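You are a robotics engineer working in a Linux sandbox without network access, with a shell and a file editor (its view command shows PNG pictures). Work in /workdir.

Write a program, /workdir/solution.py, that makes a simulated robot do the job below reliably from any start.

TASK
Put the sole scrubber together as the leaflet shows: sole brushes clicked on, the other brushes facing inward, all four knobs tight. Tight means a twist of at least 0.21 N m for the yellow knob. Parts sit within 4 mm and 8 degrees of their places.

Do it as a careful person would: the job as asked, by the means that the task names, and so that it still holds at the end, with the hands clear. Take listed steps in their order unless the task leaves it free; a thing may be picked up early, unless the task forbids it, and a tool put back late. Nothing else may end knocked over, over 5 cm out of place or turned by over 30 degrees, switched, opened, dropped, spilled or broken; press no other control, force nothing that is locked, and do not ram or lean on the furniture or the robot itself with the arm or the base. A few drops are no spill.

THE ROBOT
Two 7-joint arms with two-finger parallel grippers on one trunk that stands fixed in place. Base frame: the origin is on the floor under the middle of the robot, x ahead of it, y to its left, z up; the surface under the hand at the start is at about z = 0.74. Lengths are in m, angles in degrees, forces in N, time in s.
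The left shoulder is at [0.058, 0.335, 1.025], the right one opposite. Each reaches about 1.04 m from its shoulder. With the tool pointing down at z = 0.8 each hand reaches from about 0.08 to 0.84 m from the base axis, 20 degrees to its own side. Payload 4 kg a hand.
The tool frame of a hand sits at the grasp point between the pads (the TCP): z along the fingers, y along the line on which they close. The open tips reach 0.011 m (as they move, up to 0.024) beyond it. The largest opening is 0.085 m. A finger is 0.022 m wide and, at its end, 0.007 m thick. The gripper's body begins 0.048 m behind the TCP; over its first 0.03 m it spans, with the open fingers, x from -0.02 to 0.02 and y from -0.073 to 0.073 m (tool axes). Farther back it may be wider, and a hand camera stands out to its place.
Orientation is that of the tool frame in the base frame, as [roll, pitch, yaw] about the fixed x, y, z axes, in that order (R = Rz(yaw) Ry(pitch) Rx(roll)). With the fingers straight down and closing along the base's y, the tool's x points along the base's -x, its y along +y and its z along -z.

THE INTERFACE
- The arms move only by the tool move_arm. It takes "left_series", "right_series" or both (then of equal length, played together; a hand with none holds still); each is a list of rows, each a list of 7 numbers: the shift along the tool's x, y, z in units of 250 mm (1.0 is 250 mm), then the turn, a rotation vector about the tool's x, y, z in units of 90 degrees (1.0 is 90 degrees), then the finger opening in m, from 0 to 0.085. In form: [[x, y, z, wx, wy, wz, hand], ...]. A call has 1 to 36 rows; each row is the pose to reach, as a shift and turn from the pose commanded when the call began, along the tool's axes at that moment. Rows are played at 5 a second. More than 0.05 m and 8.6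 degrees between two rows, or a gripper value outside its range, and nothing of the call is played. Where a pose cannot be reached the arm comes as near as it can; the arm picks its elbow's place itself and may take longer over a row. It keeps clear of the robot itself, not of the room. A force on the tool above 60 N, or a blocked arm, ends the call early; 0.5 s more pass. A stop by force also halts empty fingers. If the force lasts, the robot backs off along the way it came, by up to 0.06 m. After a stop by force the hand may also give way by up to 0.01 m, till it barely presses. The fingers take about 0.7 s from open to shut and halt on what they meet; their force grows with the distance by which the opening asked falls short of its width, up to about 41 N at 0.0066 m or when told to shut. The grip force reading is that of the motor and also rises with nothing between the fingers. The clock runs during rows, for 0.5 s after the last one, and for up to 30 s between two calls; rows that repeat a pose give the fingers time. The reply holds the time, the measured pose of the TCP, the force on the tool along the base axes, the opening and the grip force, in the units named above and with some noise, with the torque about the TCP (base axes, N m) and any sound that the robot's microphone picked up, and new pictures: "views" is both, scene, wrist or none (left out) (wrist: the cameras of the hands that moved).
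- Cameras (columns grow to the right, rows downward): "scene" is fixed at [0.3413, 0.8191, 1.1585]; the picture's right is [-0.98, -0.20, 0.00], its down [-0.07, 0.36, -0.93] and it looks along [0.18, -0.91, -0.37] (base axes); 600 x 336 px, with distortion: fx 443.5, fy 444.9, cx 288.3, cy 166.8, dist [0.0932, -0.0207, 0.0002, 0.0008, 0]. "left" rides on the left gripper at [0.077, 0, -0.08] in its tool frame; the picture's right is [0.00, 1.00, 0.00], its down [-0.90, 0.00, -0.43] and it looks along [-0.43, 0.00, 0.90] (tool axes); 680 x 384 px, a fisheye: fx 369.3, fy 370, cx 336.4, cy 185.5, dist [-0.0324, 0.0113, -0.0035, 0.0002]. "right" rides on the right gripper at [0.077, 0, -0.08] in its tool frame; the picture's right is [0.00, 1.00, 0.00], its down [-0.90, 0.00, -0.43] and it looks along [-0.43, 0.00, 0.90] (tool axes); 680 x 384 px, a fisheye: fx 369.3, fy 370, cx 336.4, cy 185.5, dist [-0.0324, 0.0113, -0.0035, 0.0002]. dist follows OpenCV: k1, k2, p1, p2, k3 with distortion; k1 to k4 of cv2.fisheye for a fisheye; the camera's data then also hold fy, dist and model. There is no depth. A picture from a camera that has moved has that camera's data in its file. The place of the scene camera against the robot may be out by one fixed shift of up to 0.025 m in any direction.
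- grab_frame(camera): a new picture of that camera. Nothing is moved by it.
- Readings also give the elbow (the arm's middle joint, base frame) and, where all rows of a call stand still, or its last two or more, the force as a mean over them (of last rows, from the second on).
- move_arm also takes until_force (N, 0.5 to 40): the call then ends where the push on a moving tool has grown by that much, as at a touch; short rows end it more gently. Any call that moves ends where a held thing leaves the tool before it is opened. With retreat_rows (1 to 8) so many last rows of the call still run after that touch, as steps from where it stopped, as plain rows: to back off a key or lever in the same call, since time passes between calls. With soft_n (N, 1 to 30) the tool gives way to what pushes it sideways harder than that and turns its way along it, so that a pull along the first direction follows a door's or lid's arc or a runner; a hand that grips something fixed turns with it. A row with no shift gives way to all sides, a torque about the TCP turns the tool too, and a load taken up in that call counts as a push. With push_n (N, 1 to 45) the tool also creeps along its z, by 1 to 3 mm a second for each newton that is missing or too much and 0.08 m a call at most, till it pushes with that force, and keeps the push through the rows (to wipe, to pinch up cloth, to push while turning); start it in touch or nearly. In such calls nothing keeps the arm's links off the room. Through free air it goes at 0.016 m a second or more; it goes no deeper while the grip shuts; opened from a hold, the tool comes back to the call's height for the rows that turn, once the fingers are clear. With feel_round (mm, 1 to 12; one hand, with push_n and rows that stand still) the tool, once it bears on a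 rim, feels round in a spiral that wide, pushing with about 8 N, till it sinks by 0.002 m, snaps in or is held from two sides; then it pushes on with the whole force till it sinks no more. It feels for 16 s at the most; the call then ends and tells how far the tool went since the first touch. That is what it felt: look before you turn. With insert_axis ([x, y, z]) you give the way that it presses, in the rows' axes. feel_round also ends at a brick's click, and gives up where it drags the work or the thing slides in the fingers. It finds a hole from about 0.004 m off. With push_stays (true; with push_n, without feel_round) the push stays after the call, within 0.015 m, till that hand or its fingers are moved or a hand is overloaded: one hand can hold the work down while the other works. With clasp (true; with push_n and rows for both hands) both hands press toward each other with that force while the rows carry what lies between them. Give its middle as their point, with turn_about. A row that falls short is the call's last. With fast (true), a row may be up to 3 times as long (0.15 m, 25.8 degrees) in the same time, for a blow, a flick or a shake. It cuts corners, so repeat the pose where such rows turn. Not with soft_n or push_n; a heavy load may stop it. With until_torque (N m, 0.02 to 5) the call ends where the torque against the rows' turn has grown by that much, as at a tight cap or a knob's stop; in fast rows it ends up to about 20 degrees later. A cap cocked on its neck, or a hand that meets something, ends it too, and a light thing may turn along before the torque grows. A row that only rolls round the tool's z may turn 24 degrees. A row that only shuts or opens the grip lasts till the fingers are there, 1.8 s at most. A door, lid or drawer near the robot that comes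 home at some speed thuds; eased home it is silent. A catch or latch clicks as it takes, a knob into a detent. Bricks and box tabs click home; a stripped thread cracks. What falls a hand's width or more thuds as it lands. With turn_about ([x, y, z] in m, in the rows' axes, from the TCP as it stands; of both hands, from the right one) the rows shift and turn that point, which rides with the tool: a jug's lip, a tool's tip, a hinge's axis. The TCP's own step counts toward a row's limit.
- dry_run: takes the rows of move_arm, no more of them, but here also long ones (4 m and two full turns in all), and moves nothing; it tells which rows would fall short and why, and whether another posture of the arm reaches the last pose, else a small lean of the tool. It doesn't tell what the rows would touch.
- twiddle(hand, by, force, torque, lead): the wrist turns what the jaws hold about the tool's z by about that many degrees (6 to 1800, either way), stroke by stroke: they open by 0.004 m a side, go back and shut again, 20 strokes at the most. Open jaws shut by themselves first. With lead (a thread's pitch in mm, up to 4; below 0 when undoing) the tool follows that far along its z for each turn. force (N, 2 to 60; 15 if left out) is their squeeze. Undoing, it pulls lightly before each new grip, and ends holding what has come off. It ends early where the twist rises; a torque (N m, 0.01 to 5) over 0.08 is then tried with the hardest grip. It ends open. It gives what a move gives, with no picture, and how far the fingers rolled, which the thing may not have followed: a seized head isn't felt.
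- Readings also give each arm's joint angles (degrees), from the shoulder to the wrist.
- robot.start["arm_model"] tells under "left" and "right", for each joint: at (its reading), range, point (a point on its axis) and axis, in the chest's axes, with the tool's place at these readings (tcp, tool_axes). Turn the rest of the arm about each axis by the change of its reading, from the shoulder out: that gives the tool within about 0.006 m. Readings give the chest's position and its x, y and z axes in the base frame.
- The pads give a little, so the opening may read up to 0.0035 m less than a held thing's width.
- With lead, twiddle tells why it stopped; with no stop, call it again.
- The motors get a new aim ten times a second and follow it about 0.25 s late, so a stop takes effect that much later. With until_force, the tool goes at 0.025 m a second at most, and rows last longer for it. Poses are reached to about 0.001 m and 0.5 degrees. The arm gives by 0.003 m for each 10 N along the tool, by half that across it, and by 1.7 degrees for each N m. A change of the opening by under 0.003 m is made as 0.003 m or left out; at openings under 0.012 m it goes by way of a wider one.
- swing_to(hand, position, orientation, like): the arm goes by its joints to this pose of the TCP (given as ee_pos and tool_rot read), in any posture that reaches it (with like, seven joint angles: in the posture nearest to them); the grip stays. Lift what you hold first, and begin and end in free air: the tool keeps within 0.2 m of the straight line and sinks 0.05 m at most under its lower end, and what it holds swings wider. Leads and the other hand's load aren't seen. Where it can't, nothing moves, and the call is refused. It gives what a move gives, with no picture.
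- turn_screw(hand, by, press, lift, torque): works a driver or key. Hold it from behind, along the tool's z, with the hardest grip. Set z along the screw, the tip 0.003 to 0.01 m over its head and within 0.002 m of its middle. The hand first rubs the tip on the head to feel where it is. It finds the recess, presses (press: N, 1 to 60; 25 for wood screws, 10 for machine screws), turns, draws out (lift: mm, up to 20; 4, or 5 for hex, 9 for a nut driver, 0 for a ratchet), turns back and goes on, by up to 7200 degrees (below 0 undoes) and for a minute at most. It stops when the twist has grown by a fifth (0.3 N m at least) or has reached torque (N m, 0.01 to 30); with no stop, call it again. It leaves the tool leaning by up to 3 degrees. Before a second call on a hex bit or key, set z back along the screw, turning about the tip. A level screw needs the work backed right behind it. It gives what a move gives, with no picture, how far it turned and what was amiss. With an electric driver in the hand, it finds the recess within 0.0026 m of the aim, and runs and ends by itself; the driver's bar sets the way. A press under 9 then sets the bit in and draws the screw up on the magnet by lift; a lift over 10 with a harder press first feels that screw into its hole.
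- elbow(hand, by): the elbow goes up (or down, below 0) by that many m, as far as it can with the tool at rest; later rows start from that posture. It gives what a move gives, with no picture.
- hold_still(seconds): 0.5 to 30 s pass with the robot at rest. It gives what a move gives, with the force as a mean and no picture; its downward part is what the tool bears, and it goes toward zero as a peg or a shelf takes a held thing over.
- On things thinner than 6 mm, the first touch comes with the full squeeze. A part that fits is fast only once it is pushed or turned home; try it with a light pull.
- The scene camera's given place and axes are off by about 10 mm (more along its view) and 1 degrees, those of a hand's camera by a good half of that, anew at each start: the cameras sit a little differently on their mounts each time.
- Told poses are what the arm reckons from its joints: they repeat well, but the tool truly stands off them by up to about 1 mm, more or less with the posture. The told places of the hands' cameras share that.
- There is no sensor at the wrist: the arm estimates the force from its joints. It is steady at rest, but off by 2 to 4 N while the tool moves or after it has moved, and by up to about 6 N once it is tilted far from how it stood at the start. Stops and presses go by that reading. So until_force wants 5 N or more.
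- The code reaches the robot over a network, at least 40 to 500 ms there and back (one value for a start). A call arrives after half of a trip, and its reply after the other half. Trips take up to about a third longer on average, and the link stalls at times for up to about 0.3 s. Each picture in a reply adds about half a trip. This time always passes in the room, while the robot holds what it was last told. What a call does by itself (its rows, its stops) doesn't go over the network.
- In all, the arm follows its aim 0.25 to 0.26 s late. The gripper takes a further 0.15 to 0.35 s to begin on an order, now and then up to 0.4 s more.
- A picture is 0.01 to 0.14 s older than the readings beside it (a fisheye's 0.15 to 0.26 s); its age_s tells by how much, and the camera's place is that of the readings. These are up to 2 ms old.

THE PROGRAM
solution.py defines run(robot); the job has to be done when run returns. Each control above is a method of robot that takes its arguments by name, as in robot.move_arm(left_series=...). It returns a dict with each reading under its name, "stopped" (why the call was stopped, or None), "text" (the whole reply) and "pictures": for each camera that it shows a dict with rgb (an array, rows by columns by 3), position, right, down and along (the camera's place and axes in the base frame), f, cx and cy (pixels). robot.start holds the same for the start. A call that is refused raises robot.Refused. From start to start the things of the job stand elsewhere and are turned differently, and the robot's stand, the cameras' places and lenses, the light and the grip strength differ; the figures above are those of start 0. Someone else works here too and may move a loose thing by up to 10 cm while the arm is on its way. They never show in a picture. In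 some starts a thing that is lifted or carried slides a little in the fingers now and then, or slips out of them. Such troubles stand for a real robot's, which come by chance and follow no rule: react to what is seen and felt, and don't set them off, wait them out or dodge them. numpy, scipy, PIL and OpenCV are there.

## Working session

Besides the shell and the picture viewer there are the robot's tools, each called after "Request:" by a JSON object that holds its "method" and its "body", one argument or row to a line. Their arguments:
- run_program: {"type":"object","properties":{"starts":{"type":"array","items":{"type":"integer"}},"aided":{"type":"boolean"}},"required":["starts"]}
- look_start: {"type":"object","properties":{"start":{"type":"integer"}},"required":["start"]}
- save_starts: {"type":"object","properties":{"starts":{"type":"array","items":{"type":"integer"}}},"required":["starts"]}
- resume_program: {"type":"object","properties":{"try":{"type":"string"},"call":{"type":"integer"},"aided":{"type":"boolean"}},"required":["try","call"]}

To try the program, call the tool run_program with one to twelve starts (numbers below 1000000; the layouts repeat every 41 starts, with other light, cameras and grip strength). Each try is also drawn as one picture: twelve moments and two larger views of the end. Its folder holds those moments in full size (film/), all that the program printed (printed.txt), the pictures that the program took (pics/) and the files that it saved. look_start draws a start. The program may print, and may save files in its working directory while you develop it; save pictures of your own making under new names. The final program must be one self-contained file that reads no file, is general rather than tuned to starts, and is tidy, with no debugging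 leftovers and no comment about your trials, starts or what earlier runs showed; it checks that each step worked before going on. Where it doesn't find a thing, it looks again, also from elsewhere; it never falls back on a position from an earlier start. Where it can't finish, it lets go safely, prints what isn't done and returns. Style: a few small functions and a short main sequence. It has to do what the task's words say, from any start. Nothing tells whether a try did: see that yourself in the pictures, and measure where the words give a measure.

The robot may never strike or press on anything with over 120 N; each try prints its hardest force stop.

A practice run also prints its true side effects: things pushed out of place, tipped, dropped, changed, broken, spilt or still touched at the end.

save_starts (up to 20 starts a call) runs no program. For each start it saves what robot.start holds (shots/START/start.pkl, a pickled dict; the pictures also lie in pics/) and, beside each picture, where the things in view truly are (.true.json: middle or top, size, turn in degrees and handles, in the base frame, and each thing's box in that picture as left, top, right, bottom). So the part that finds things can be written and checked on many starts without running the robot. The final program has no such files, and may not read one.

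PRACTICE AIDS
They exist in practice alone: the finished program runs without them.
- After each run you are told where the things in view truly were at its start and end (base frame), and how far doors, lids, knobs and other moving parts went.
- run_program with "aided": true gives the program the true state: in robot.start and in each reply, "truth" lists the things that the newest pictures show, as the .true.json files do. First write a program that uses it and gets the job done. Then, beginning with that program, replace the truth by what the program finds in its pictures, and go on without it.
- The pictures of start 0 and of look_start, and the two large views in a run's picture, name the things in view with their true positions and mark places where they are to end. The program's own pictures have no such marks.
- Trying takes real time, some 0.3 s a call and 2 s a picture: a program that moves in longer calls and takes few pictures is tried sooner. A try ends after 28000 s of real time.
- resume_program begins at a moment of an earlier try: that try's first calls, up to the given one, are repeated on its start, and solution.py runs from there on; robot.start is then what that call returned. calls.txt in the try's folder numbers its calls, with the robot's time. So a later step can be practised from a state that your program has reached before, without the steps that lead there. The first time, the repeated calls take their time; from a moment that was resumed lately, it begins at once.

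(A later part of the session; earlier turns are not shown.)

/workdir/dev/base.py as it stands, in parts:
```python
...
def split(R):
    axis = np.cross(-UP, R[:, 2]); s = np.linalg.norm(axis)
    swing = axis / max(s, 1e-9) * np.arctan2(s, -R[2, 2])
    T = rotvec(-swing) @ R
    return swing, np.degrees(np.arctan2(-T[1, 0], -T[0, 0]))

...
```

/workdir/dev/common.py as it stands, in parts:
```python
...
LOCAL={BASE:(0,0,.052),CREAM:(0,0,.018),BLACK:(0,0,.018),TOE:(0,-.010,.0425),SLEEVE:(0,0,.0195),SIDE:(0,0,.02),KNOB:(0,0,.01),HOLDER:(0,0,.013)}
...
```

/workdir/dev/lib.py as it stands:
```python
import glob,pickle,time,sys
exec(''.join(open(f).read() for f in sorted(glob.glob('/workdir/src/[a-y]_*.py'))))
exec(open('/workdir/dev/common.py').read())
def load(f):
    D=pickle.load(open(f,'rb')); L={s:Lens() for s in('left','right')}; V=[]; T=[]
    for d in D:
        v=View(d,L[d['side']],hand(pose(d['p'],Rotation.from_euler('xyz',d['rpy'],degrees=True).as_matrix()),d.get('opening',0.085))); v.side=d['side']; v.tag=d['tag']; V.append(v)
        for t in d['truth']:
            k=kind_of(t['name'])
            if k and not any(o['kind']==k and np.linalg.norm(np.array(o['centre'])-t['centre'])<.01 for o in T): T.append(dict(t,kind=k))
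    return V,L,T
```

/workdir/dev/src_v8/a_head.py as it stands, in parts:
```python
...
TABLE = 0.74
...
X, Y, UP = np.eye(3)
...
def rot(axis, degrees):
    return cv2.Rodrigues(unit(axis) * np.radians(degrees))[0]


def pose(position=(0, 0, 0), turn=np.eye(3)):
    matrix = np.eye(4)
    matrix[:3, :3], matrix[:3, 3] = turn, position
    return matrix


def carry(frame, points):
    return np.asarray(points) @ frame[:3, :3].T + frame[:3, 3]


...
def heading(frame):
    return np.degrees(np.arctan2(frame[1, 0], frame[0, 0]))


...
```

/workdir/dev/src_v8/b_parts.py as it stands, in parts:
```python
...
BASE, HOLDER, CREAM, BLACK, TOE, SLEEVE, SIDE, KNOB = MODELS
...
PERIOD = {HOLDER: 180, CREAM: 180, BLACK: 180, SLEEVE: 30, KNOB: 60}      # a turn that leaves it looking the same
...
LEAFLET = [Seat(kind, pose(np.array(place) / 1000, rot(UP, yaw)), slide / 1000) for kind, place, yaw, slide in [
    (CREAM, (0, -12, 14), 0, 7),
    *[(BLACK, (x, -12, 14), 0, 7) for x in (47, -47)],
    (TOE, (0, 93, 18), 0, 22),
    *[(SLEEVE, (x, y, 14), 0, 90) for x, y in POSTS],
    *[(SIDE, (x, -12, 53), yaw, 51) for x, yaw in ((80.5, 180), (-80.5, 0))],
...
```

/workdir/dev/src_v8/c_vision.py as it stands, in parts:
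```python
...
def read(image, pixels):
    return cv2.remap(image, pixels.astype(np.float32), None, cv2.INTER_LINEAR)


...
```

View /workdir/runs/059_start201/film.png

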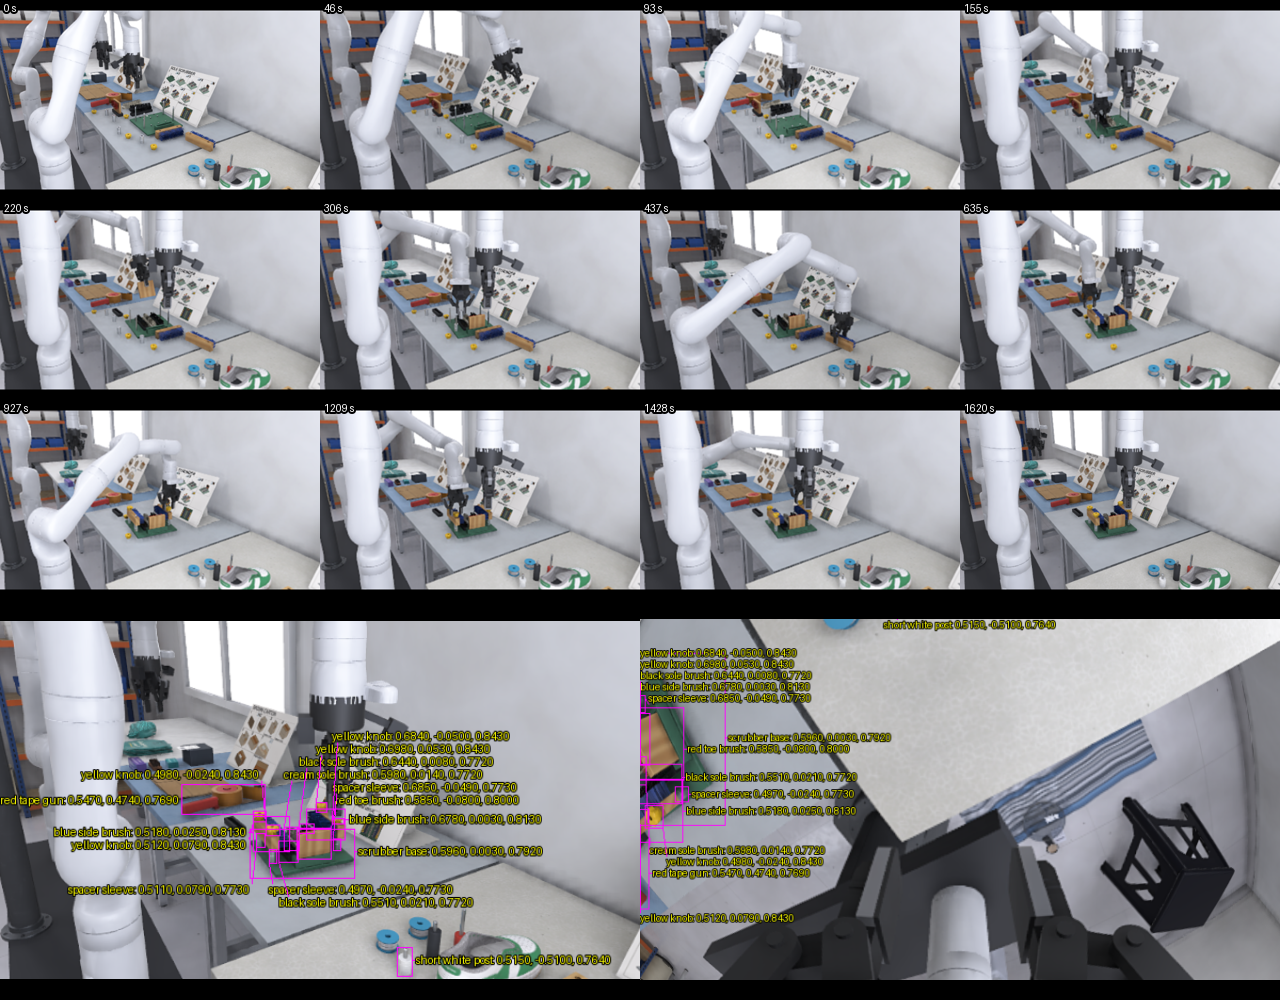

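Request:
{"method": "run_program", "body": {
  "starts": [204,207,209,214,221]
}}

```text
start 204: the program ran to its end; ended at 1651 s after 442 calls; force stops 0; side effects: none; picture: runs/060_start204/film.png
truly, at the start (base frame, m): scrubber base middle [0.599, -0.086, 0.792], turned -92.0 degrees; red toe brush middle [0.497, 0.098, 0.757], turned 5.0 degrees; blue side brush middle [0.575, -0.277, 0.76], turned -89.0 degrees; blue side brush middle [0.604, -0.35, 0.76], turned 89.0 degrees; spacer sleeve middle [0.378, -0.088, 0.759], turned -166.0 degrees; spacer sleeve middle [0.381, -0.141, 0.759], turned 82.0 degrees; spacer sleeve middle [0.458, -0.264, 0.759], turned -99.0 degrees; spacer sleeve middle [0.385, -0.283, 0.759], turned -65.0 degrees; black sole brush middle [0.641, 0.091, 0.758], turned -88.0 degrees; cream sole brush middle [0.749, 0.238, 0.758], turned 78.0 degrees; black sole brush middle [0.65, 0.162, 0.758], turned -85.0 degrees; yellow knob middle [0.39, 0.229, 0.75], turned -177.0 degrees; yellow knob middle [0.448, 0.005, 0.75], turned 111.0 degrees; yellow knob middle [0.39, -0.386, 0.75], turned -127.0 degrees; yellow knob middle [0.445, -0.319, 0.75], turned 74.0 degrees; red tape gun middle [0.547, 0.374, 0.769], turned 10.0 degrees
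truly, at the end (base frame, m): scrubber base middle [0.599, -0.086, 0.792], turned -92.0 degrees; red toe brush middle [0.682, -0.09, 0.8], turned -92.0 degrees; blue side brush middle [0.59, -0.005, 0.813], turned -92.0 degrees; blue side brush middle [0.584, -0.167, 0.813], turned 88.0 degrees; spacer sleeve middle [0.539, 0.01, 0.773], turned -136.0 degrees; spacer sleeve middle [0.643, 0.006, 0.773], turned -11.0 degrees; spacer sleeve middle [0.636, -0.182, 0.773], turned -163.0 degrees; spacer sleeve middle [0.532, -0.179, 0.773], turned -102.0 degrees; black sole brush middle [0.585, -0.133, 0.772], turned -92.0 degrees; cream sole brush middle [0.587, -0.086, 0.772], turned 88.0 degrees; black sole brush middle [0.588, -0.039, 0.772], turned -92.0 degrees; yellow knob middle [0.636, -0.182, 0.843], turned 25.0 degrees; yellow knob middle [0.538, 0.01, 0.843], turned -86.0 degrees; yellow knob middle [0.642, 0.006, 0.843], turned 91.0 degrees; yellow knob middle [0.532, -0.178, 0.843], turned 153.0 degrees; brown carton right bottom flap middle [0.458, 0.57, 0.744], turned to -0.0 degrees (shut 90.0, open 0.0)
truly, parts that move: brown carton right bottom flap turns from 90 (shut) to 0 (open) degrees: -0 at the start, -0 to -0 on the way, -0 at the end
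The scrubber is together.

start 207: the program ran to its end; ended at 1737 s after 432 calls; force stops 0; side effects: none; picture: runs/060_start207/film.png
truly, at the start (base frame, m): scrubber base middle [0.595, -0.078, 0.792], turned -91.0 degrees; red toe brush middle [0.389, -0.04, 0.756], turned 80.0 degrees; blue side brush middle [0.629, -0.251, 0.76], turned -97.0 degrees; blue side brush middle [0.671, -0.346, 0.76], turned 86.0 degrees; spacer sleeve middle [0.538, 0.079, 0.759], turned 144.0 degrees; spacer sleeve middle [0.389, 0.044, 0.759], turned 61.0 degrees; spacer sleeve middle [0.415, -0.144, 0.759], turned 16.0 degrees; spacer sleeve middle [0.518, -0.348, 0.759], turned -43.0 degrees; black sole brush middle [0.648, 0.1, 0.758], turned -92.0 degrees; cream sole brush middle [0.632, 0.249, 0.758], turned -91.0 degrees; black sole brush middle [0.657, 0.157, 0.758], turned -95.0 degrees; yellow knob middle [0.466, 0.075, 0.75], turned -6.0 degrees; yellow knob middle [0.413, 0.099, 0.75], turned -168.0 degrees; yellow knob middle [0.423, -0.235, 0.75], turned 118.0 degrees; yellow knob middle [0.483, -0.257, 0.75], turned 133.0 degrees; red tape gun middle [0.547, 0.374, 0.769], turned 10.0 degrees
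truly, at the end (base frame, m): scrubber base middle [0.594, -0.078, 0.792], turned -91.0 degrees; red toe brush middle [0.677, -0.08, 0.8], turned -91.0 degrees; blue side brush middle [0.585, 0.003, 0.813], turned -91.0 degrees; blue side brush middle [0.58, -0.158, 0.813], turned 89.0 degrees; spacer sleeve middle [0.632, -0.173, 0.773], turned -7.0 degrees; spacer sleeve middle [0.636, 0.015, 0.773], turned -90.0 degrees; spacer sleeve middle [0.532, 0.017, 0.773], turned 45.0 degrees; spacer sleeve middle [0.528, -0.171, 0.773], turned -73.0 degrees; black sole brush middle [0.583, -0.03, 0.772], turned -91.0 degrees; cream sole brush middle [0.582, -0.077, 0.772], turned -91.0 degrees; black sole brush middle [0.582, -0.124, 0.772], turned -91.0 degrees; yellow knob middle [0.636, 0.015, 0.843], turned -150.0 degrees; yellow knob middle [0.633, -0.172, 0.843], turned 151.0 degrees; yellow knob middle [0.529, -0.17, 0.843], turned -30.0 degrees; yellow knob middle [0.532, 0.018, 0.843], turned 153.0 degrees; brown carton right bottom flap middle [0.458, 0.57, 0.744], turned to -0.0 degrees (shut 90.0, open 0.0)
truly, parts that move: brown carton right bottom flap turns from 90 (shut) to 0 (open) degrees: -0 at the start, -0 to -0 on the way, -0 at the end; brown carton back bottom flap turns from 90 (shut) to 0 (open) degrees: 0 at the start, 0 to 0 on the way, 0 at the end
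The scrubber is together.

start 209: the program ran to its end; ended at 2307 s after 710 calls; force stops 1, the hardest at 60 N; side effects: none; picture: runs/060_start209/film.png
truly, at the start (base frame, m): scrubber base middle [0.679, -0.021, 0.792], turned -89.0 degrees; red toe brush middle [0.528, 0.191, 0.756], turned 130.0 degrees; blue side brush middle [0.708, -0.246, 0.76], turned 85.0 degrees; blue side brush middle [0.553, -0.344, 0.76], turned 172.0 degrees; spacer sleeve middle [0.554, -0.202, 0.759], turned 177.0 degrees; spacer sleeve middle [0.637, 0.297, 0.759], turned -29.0 degrees; spacer sleeve middle [0.48, -0.08, 0.759], turned 44.0 degrees; spacer sleeve middle [0.623, -0.177, 0.759], turned -156.0 degrees; black sole brush middle [0.764, 0.145, 0.758], turned 89.0 degrees; cream sole brush middle [0.744, 0.265, 0.758], turned -93.0 degrees; black sole brush middle [0.737, 0.195, 0.758], turned -90.0 degrees; yellow knob middle [0.466, -0.003, 0.75], turned 15.0 degrees; yellow knob middle [0.491, 0.063, 0.75], turned 104.0 degrees; yellow knob middle [0.499, -0.169, 0.75], turned 10.0 degrees; yellow knob middle [0.481, -0.268, 0.75], turned 155.0 degrees; red tape gun middle [0.647, 0.424, 0.769], turned 10.0 degrees
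truly, at the end (base frame, m): scrubber base middle [0.658, -0.023, 0.792], turned -89.0 degrees; red toe brush middle [0.738, -0.022, 0.8], turned -89.0 degrees; blue side brush middle [0.646, -0.104, 0.813], turned 91.0 degrees; blue side brush middle [0.645, 0.057, 0.813], turned -89.0 degrees; spacer sleeve middle [0.594, -0.118, 0.773], turned -32.0 degrees; spacer sleeve middle [0.593, 0.07, 0.773], turned -125.0 degrees; spacer sleeve middle [0.697, 0.071, 0.773], turned -77.0 degrees; spacer sleeve middle [0.7, -0.116, 0.773], turned 174.0 degrees; black sole brush middle [0.646, -0.07, 0.772], turned 91.0 degrees; cream sole brush middle [0.646, -0.023, 0.772], turned -89.0 degrees; black sole brush middle [0.645, 0.024, 0.772], turned -89.0 degrees; yellow knob middle [0.592, 0.07, 0.843], turned 94.0 degrees; yellow knob middle [0.696, 0.071, 0.843], turned 155.0 degrees; yellow knob middle [0.699, -0.117, 0.843], turned 34.0 degrees; yellow knob middle [0.595, -0.118, 0.843], turned 34.0 degrees; brown carton right bottom flap middle [0.558, 0.62, 0.744], turned to -0.0 degrees (shut 90.0, open 0.0)
truly, parts that move: brown carton right bottom flap turns from 90 (shut) to 0 (open) degrees: -0 at the start, -0 to -0 on the way, -0 at the end
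the cream sole brush is not where it was
the black sole brush does not go into its place
the sleeve slipped out of the fingers
The scrubber is together.

start 214: the program ran to its end; ended at 1584 s after 416 calls; force stops 0; side effects: none; picture: runs/060_start214/film.png
truly, at the start (base frame, m): scrubber base middle [0.615, -0.123, 0.792], turned -88.0 degrees; red toe brush middle [0.437, 0.102, 0.756], turned 100.0 degrees; blue side brush middle [0.68, -0.312, 0.76], turned -92.0 degrees; blue side brush middle [0.664, -0.447, 0.76], turned 172.0 degrees; spacer sleeve middle [0.663, 0.103, 0.759], turned 158.0 degrees; spacer sleeve middle [0.469, -0.144, 0.759], turned -167.0 degrees; spacer sleeve middle [0.424, -0.139, 0.759], turned 62.0 degrees; spacer sleeve middle [0.433, -0.317, 0.759], turned 77.0 degrees; black sole brush middle [0.706, 0.045, 0.758], turned -90.0 degrees; cream sole brush middle [0.693, 0.173, 0.758], turned -84.0 degrees; black sole brush middle [0.794, 0.103, 0.758], turned -97.0 degrees; yellow knob middle [0.502, 0.197, 0.75], turned -35.0 degrees; yellow knob middle [0.443, -0.048, 0.75], turned -171.0 degrees; yellow knob middle [0.543, -0.299, 0.75], turned -169.0 degrees; yellow knob middle [0.442, -0.227, 0.75], turned -151.0 degrees; red tape gun middle [0.597, 0.324, 0.769], turned 10.0 degrees
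truly, at the end (base frame, m): scrubber base middle [0.615, -0.123, 0.792], turned -88.0 degrees; red toe brush middle [0.696, -0.122, 0.8], turned -88.0 degrees; blue side brush middle [0.6, -0.043, 0.813], turned -88.0 degrees; blue side brush middle [0.607, -0.205, 0.813], turned 92.0 degrees; spacer sleeve middle [0.548, -0.031, 0.773], turned 70.0 degrees; spacer sleeve middle [0.554, -0.219, 0.773], turned 135.0 degrees; spacer sleeve middle [0.652, -0.028, 0.773], turned -26.0 degrees; spacer sleeve middle [0.659, -0.216, 0.773], turned 17.0 degrees; black sole brush middle [0.602, -0.077, 0.772], turned -88.0 degrees; cream sole brush middle [0.603, -0.124, 0.772], turned -88.0 degrees; black sole brush middle [0.605, -0.171, 0.772], turned -88.0 degrees; yellow knob middle [0.548, -0.032, 0.843], turned -25.0 degrees; yellow knob middle [0.652, -0.028, 0.843], turned 95.0 degrees; yellow knob middle [0.554, -0.219, 0.843], turned -145.0 degrees; yellow knob middle [0.658, -0.216, 0.843], turned -144.0 degrees; brown carton back bottom flap middle [0.504, 0.555, 0.751], turned to 0.0 degrees (shut 90.0, open 0.0)
truly, parts that move: brown carton back bottom flap turns from 90 (shut) to 0 (open) degrees: 0 at the start, 0 to 0 on the way, 0 at the end
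The scrubber is together.

start 221: the program ran to its end; ended at 1711 s after 471 calls; force stops 0; side effects: none; picture: runs/060_start221/film.png
truly, at the start (base frame, m): scrubber base middle [0.578, 0.03, 0.792], turned -90.0 degrees; red toe brush middle [0.427, 0.257, 0.756], turned -27.0 degrees; blue side brush middle [0.659, -0.149, 0.76], turned 104.0 degrees; blue side brush middle [0.643, -0.287, 0.76], turned 167.0 degrees; spacer sleeve middle [0.408, -0.098, 0.759], turned 13.0 degrees; spacer sleeve middle [0.434, 0.148, 0.759], turned 38.0 degrees; spacer sleeve middle [0.436, 0.036, 0.759], turned 102.0 degrees; spacer sleeve middle [0.525, -0.226, 0.759], turned -129.0 degrees; black sole brush middle [0.638, 0.195, 0.758], turned -92.0 degrees; cream sole brush middle [0.773, 0.296, 0.758], turned 120.0 degrees; black sole brush middle [0.722, 0.087, 0.758], turned 1.0 degrees; yellow knob middle [0.627, 0.257, 0.75], turned -121.0 degrees; yellow knob middle [0.434, 0.342, 0.75], turned 139.0 degrees; yellow knob middle [0.405, -0.15, 0.75], turned 165.0 degrees; yellow knob middle [0.398, -0.224, 0.75], turned 52.0 degrees; red tape gun middle [0.547, 0.474, 0.769], turned 10.0 degrees
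truly, at the end (base frame, m): scrubber base middle [0.578, 0.03, 0.792], turned -90.0 degrees; red toe brush middle [0.662, 0.03, 0.8], turned -90.0 degrees; blue side brush middle [0.566, 0.111, 0.813], turned -90.0 degrees; blue side brush middle [0.567, -0.051, 0.813], turned 90.0 degrees; spacer sleeve middle [0.513, 0.124, 0.773], turned 45.0 degrees; spacer sleeve middle [0.618, -0.065, 0.773], turned 8.0 degrees; spacer sleeve middle [0.618, 0.125, 0.773], turned 13.0 degrees; spacer sleeve middle [0.515, -0.064, 0.773], turned -160.0 degrees; black sole brush middle [0.566, 0.077, 0.772], turned -90.0 degrees; cream sole brush middle [0.566, 0.03, 0.772], turned 90.0 degrees; black sole brush middle [0.566, -0.017, 0.772], turned 90.0 degrees; yellow knob middle [0.618, 0.124, 0.843], turned -86.0 degrees; yellow knob middle [0.514, -0.064, 0.843], turned -144.0 degrees; yellow knob middle [0.514, 0.124, 0.843], turned -146.0 degrees; yellow knob middle [0.618, -0.064, 0.843], turned -90.0 degrees; short white post middle [0.515, -0.51, 0.764], turned 90.0 degrees
the cream sole brush is not where it was
The scrubber is together.
```

```bash
cd /workdir && cat > /tmp/ends.txt <<'E'
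188 B .578 -.008 -85 T .661 .0 -85 S .573 -.09 95 S .559 .072 -85 V .626 -.099 0 V .506 .081 0 V .609 .09 0 V .522 -.108 0 K .57 -.056 -85 C .566 -.009 95 K .562 .038 -85
191 B .665 .019 -95 T .745 .014 -95 S .646 -.06 85 S .66 .101 -95 V .609 .117 0 V .594 -.069 0 V .712 .11 0 V .697 -.077 0 K .657 .067 -95 C .653 .02 -95 K .649 -.027 -95
193 B .658 -.036 -88 T .739 -.033 -88 S .645 .044 -88 S .65 -.118 92 V .591 .056 0 V .696 .06 0 V .701 -.129 0 V .598 -.133 0 K .648 -.084 -88 C .646 -.037 -88 K .645 .01 -88
197 B .593 .082 -86 T .677 .088 -86 S .575 .162 -86 S .586 .0 94 V .536 -.016 0 V .627 .179 0 V .639 -.009 0 V .523 .172 0 K .578 .128 94 C .581 .081 -86 K .584 .034 -87
201 B .596 .003 172 T .585 -.08 173 S .678 .003 172 S .518 .025 -8 V .497 -.024 0 V .685 -.049 0 V .511 .079 0 K .551 .021 -7 C .598 .014 172 K .644 .008 172
204 B .599 -.086 -92 T .682 -.09 -92 S .59 -.005 -92 S .584 -.167 88 V .539 .01 0 V .643 .006 0 V .636 -.182 0 V .532 -.179 0 K .585 -.133 -92 C .587 -.086 88 K .588 -.039 -92
207 B .594 -.078 -91 T .677 -.08 -91 S .585 .003 -91 S .58 -.158 89 V .632 -.173 0 V .636 .015 0 V .532 .017 0 V .528 -.171 0 K .583 -.03 -91 C .582 -.077 -91 K .582 -.124 -91
209 B .658 -.023 -89 T .738 -.022 -89 S .646 -.104 91 S .645 .057 -89 V .594 -.118 0 V .593 .07 0 V .697 .071 0 V .7 -.116 0 K .646 -.07 91 C .646 -.023 -89 K .645 .024 -89
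214 B .615 -.123 -88 T .696 -.122 -88 S .6 -.043 -88 S .607 -.205 92 V .548 -.031 0 V .554 -.219 0 V .652 -.028 0 V .659 -.216 0 K .602 -.077 -88 C .603 -.124 -88 K .605 -.171 -88
221 B .578 .03 -90 T .662 .03 -90 S .566 .111 -90 S .567 -.051 90 V .513 .124 0 V .618 -.065 0 V .618 .125 0 V .515 -.064 0 K .566 .077 -90 C .566 .03 90 K .566 -.017 90
E
cat > /tmp/e.py <<'E'
exec(open('/workdir/dev/lib.py').read())
KK=dict(T=TOE,S=SIDE,V=SLEEVE,K=BLACK,C=CREAM)
for l in open('/tmp/ends.txt'):
    w=l.split(); it=[(w[i],*map(float,w[i+1:i+4])) for i in range(1,len(w),4)]; B=pose((*it[0][1:3],TABLE),rot(UP,it[0][3])); o={}
    for k,x,y,a in it[1:]:
        kind=KK[k]; per=PERIOD.get(kind,360)
        d,da=min((norm(carry(B@s.frame,LOCAL[kind])[:2]-(x,y))*1000,0 if k=='V' else abs((heading(B@s.frame)-a+per/2)%per-per/2)) for s in LEAFLET if s.kind==kind)
        o[k]=tuple(np.maximum(o.get(k,(0,0)),(d,da)).round(1).tolist())
    print(w[0],o)
E
python3 /tmp/e.py; ls runs/059_start201/pics | grep png | tr '\n' ' '; echo; ls runs/060_start209/pics | grep png | head -90 | tr '\n' ' '
```

```text
188 {'T': (0.8, 0.0), 'S': (0.9, 0.0), 'V': (0.7, 0.0), 'K': (0.2, 0.0), 'C': (0.1, 0.0)}
191 {'T': (3.5, 0.0), 'S': (0.8, 0.0), 'V': (1.8, 0.0), 'K': (0.2, 0.0), 'C': (0.1, 0.0)}
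193 {'T': (2.0, 0.0), 'S': (1.8, 0.0), 'V': (1.3, 0.0), 'K': (0.8, 0.0), 'C': (0.6, 0.0)}
197 {'T': (1.2, 0.0), 'S': (1.1, 0.0), 'V': (0.8, 0.0), 'K': (0.4, 1.0), 'C': (0.2, 0.0)}
201 {'T': (1.0, 1.0), 'S': (1.1, 0.0), 'V': (1.2, 0.0), 'K': (0.4, 1.0), 'C': (0.9, 0.0)}
204 {'T': (1.1, 0.0), 'S': (1.0, 0.0), 'V': (1.3, 0.0), 'K': (0.8, 0.0), 'C': (0.4, 0.0)}
207 {'T': (0.6, 0.0), 'S': (1.6, 0.0), 'V': (0.9, 0.0), 'K': (1.1, 0.0), 'C': (0.8, 0.0)}
209 {'T': (3.0, 0.0), 'S': (1.4, 0.0), 'V': (1.8, 0.0), 'K': (0.8, 0.0), 'C': (0.2, 0.0)}
214 {'T': (2.7, 0.0), 'S': (1.6, 0.0), 'V': (0.9, 0.0), 'K': (0.8, 0.0), 'C': (0.6, 0.0)}
221 {'T': (1.0, 0.0), 'S': (1.1, 0.0), 'V': (1.1, 0.0), 'K': (0.0, 0.0), 'C': (0.0, 0.0)}
000_left.png 000_right.png 000_scene.png 005_left.png 007_left.png 010_left.png 013_left.png 017_right.png 019_right.png 023_right.png 026_right.png 030_right.png 033_right.png 044_right.png 049_left.png 053_left.png 060_left.png 064_left.png 075_left.png 078_left.png 085_left.png 089_left.png 099_left.png 102_left.png 110_left.png 113_left.png 125_left.png 128_left.png 136_right.png 140_left.png 144_left.png 152_left.png 157_left.png 160_left.png 167_left.png 170_left.png 179_left.png 182_left.png 189_left.png 192_left.png 203_right.png 206_right.png 213_right.png 216_right.png 227_left.png 231_left.png 237_left.png 240_left.png 251_right.png 254_right.png 262_right.png 265_right.png 271_right.png 275_right.png 278_right.png 285_left.png 297_right.png 300_right.png 309_right.png 312_right.png 319_right.png 326_left.png 329_left.png 337_left.png 340_left.png 373_right.png 376_right.png 384_right.png 387_right.png 413_left.png 416_left.png 422_left.png 425_left.png 452_right.png 455_right.png 471_left.png 474_left.png 480_left.png 483_left.png 
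000_left.png 000_right.png 000_scene.png 005_left.png 007_left.png 010_left.png 013_left.png 017_right.png 020_right.png 023_right.png 026_right.png 030_left.png 035_right.png 039_right.png 042_right.png 053_right.png 058_left.png 062_left.png 070_left.png 072_left.png 075_left.png 078_left.png 082_right.png 084_right.png 086_right.png 089_right.png 093_left.png 095_left.png 097_left.png 100_left.png 103_right.png 106_right.png 108_right.png 110_right.png 114_left.png 117_right.png 122_left.png 125_left.png 132_left.png 135_left.png 145_left.png 148_left.png 155_left.png 158_left.png 172_right.png 175_left.png 179_left.png 193_right.png 196_left.png 199_left.png 213_right.png 217_left.png 220_left.png 234_right.png 247_left.png 249_left.png 251_left.png 253_left.png 257_right.png 259_right.png 261_right.png 263_right.png 267_left.png 269_left.png 271_left.png 273_left.png 276_right.png 278_right.png 280_right.png 282_right.png 286_left.png 289_right.png 293_left.png 296_left.png 303_left.png 306_left.png 315_left.png 319_left.png 325_left.png 328_left.png 338_left.png 341_left.png 353_right.png 359_right.png 361_right.png 372_left.png 376_right.png 379_right.png 387_right.png 393_right.png 
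```

View /workdir/runs/060_start209/film.png

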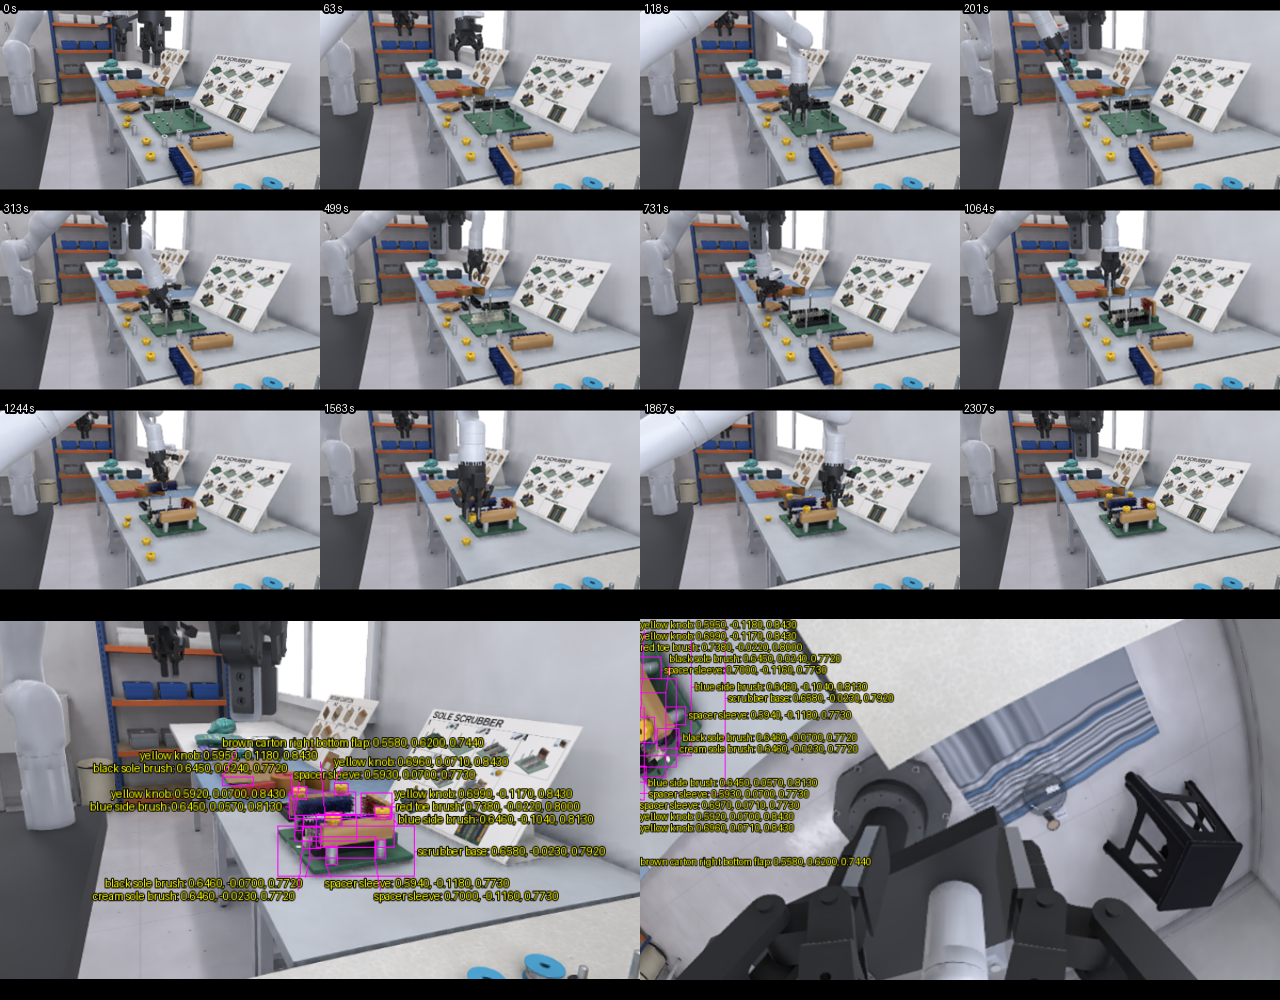

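```bash
cd /workdir && python3 - <<'E'
import cv2,numpy as np
a=[cv2.imread('/workdir/runs/060_start209/pics/'+n+'.png') for n in('158_left','179_left','199_left','220_left')]
b=[cv2.imread('/workdir/runs/059_start201/pics/'+n+'.png') for n in('262_right','275_right')]
cv2.imwrite('/tmp/a.png',np.vstack([np.hstack(a[:2]),np.hstack(a[2:]),np.hstack(b)]))
E
cmp solution.py runs/060_start221/solution.py && echo same; grep -n "open(\|pickle\|truth\|aided" solution.py; grep -n "#" solution.py | grep -v "# ------" | cut -c1-170
```

```text
same
12:HOVER = 0.857       # what hangs above this height clears the posts
13:CARRY = 0.87        # parts are carried over the bench at this height
14:TRANSIT = 0.93      # swings begin and end above this height
16:STEEPEST = 124      # fingers that work on the bench point at least so many degrees away from straight up
17:LEAD = 0.00125      # how far a knob sinks in a turn
19:FLOORS = TABLE + np.array([0, 0.014, 0.047])      # the table, the base's plate, the bristles of the sole brushes on it
21:ANY_WAY = np.eye(6)      # the three shifts and three turns that a fit may make
143:FALLEN_SLEEVE = [Solid('shine', (13, 13, 38), (-4, 0, 0), 12), MODELS[SLEEVE][1]]      # it mirrors the ceiling
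144:PERIOD = {HOLDER: 180, CREAM: 180, BLACK: 180, SLEEVE: 30, KNOB: 60}      # a turn that leaves it looking the same
146:# The leaflet: each part, its place on the base, and how far it slides down into that place.
236:# A way to lie on the table, upright first: the part's turn, the solids that show from above, and how to pinch it:
237:# the hand's yaw, the width between the pads, how high the fingertips end, and where, from the part's middle (mm).
255:TOE_BACK = 0.007      # from the middle of the toe brush's plate to its back
257:# A grip: the tool's pose in the part's frame, the width between the pads, the opening on the way in, a cost, what it is
258:# good for (to 'mount' the part, to 'pass' it to the other hand, or only to 'move' it), and how the pads square it up.
534:Patch = namedtuple('Patch', 'floor low high')      # a level place to search: its height and two corners
652:        self.part = self.grip = self.hold = None      # what it holds, by which grip, and how that lies in the tool
653:        self.mishaps = mishaps      # poses at which either arm failed to pick up, put down or mount something
833:Way = namedtuple('Way', 'cost arm grip frame')      # an arm has a grip on a part that is at a frame
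1069:# Where the left hand takes its pictures of the bench (x, y, z, yaw, pitch); the right hand mirrors it.
1080:        self.base = self.area = None      # area: two corners of the patch on which the parts lay
1082:        self.begun = None      # the seat to which a part was brought without the step being finished
1421:    return kind == KNOB and arm.feel(shifted(arm.tool, UP * 0.012), 12, 0.002)      # a light pull: has its thread taken?
1471:        arm.rise(TRANSIT if seat.kind in (TOE, SIDE) else CARRY)      # these two hide much of the base from near
1478:        if gap(former, bench.base.frame) < 0.008:      # the more the camera leans, the less a small correction is believed
```

View /tmp/a.png

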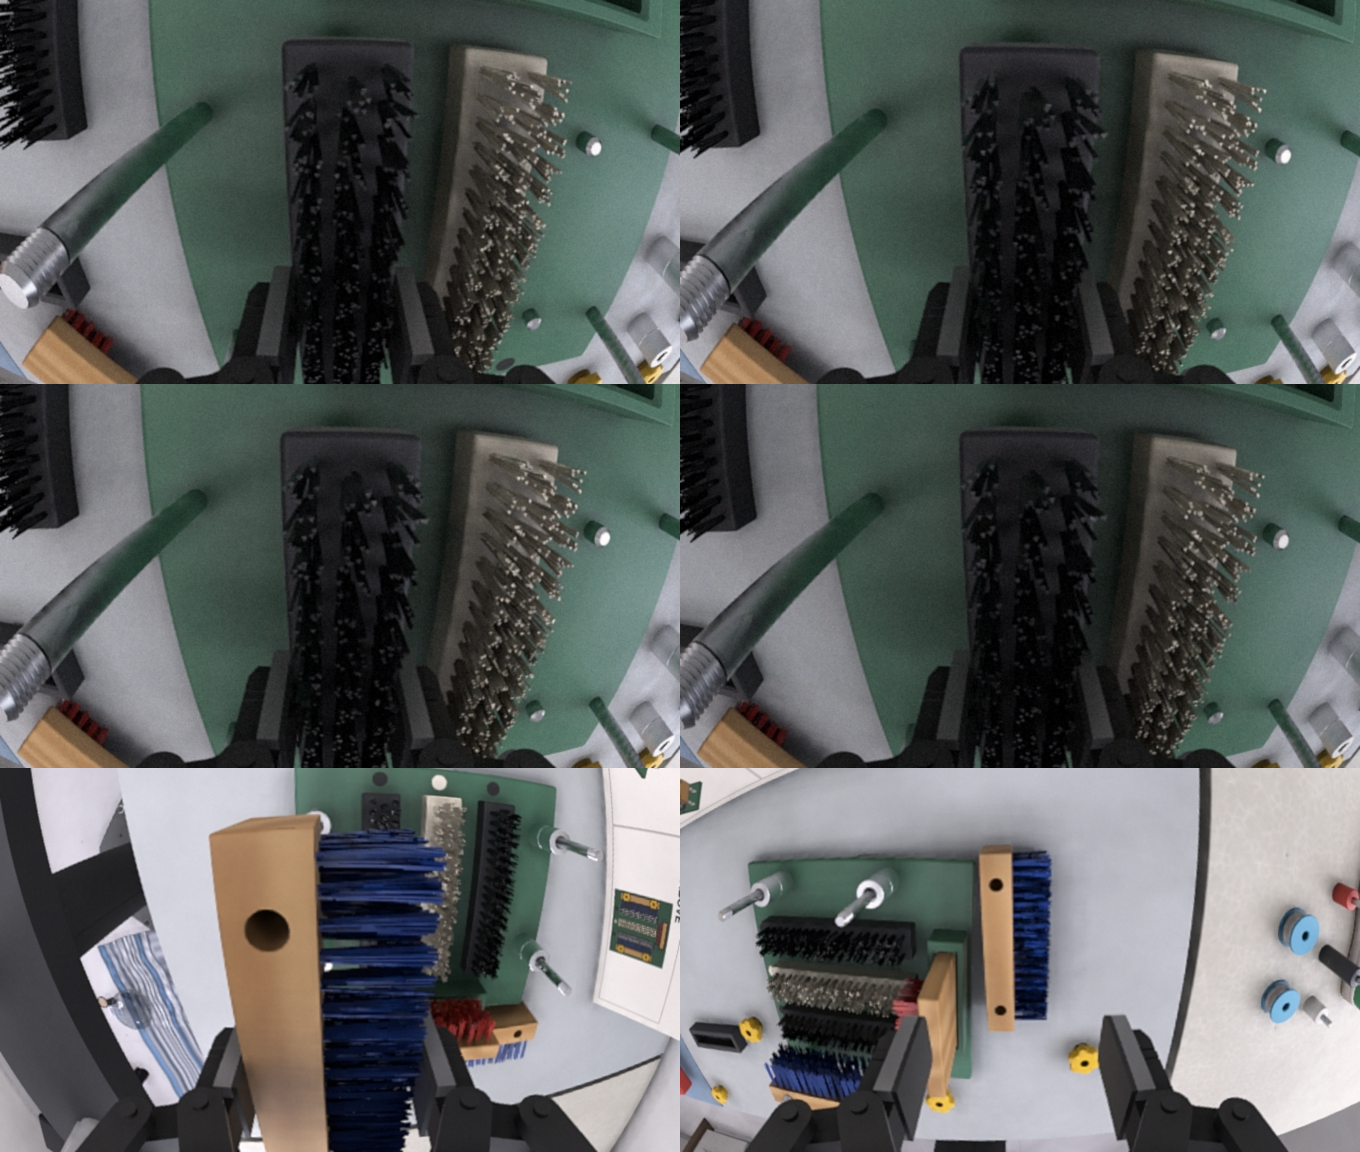

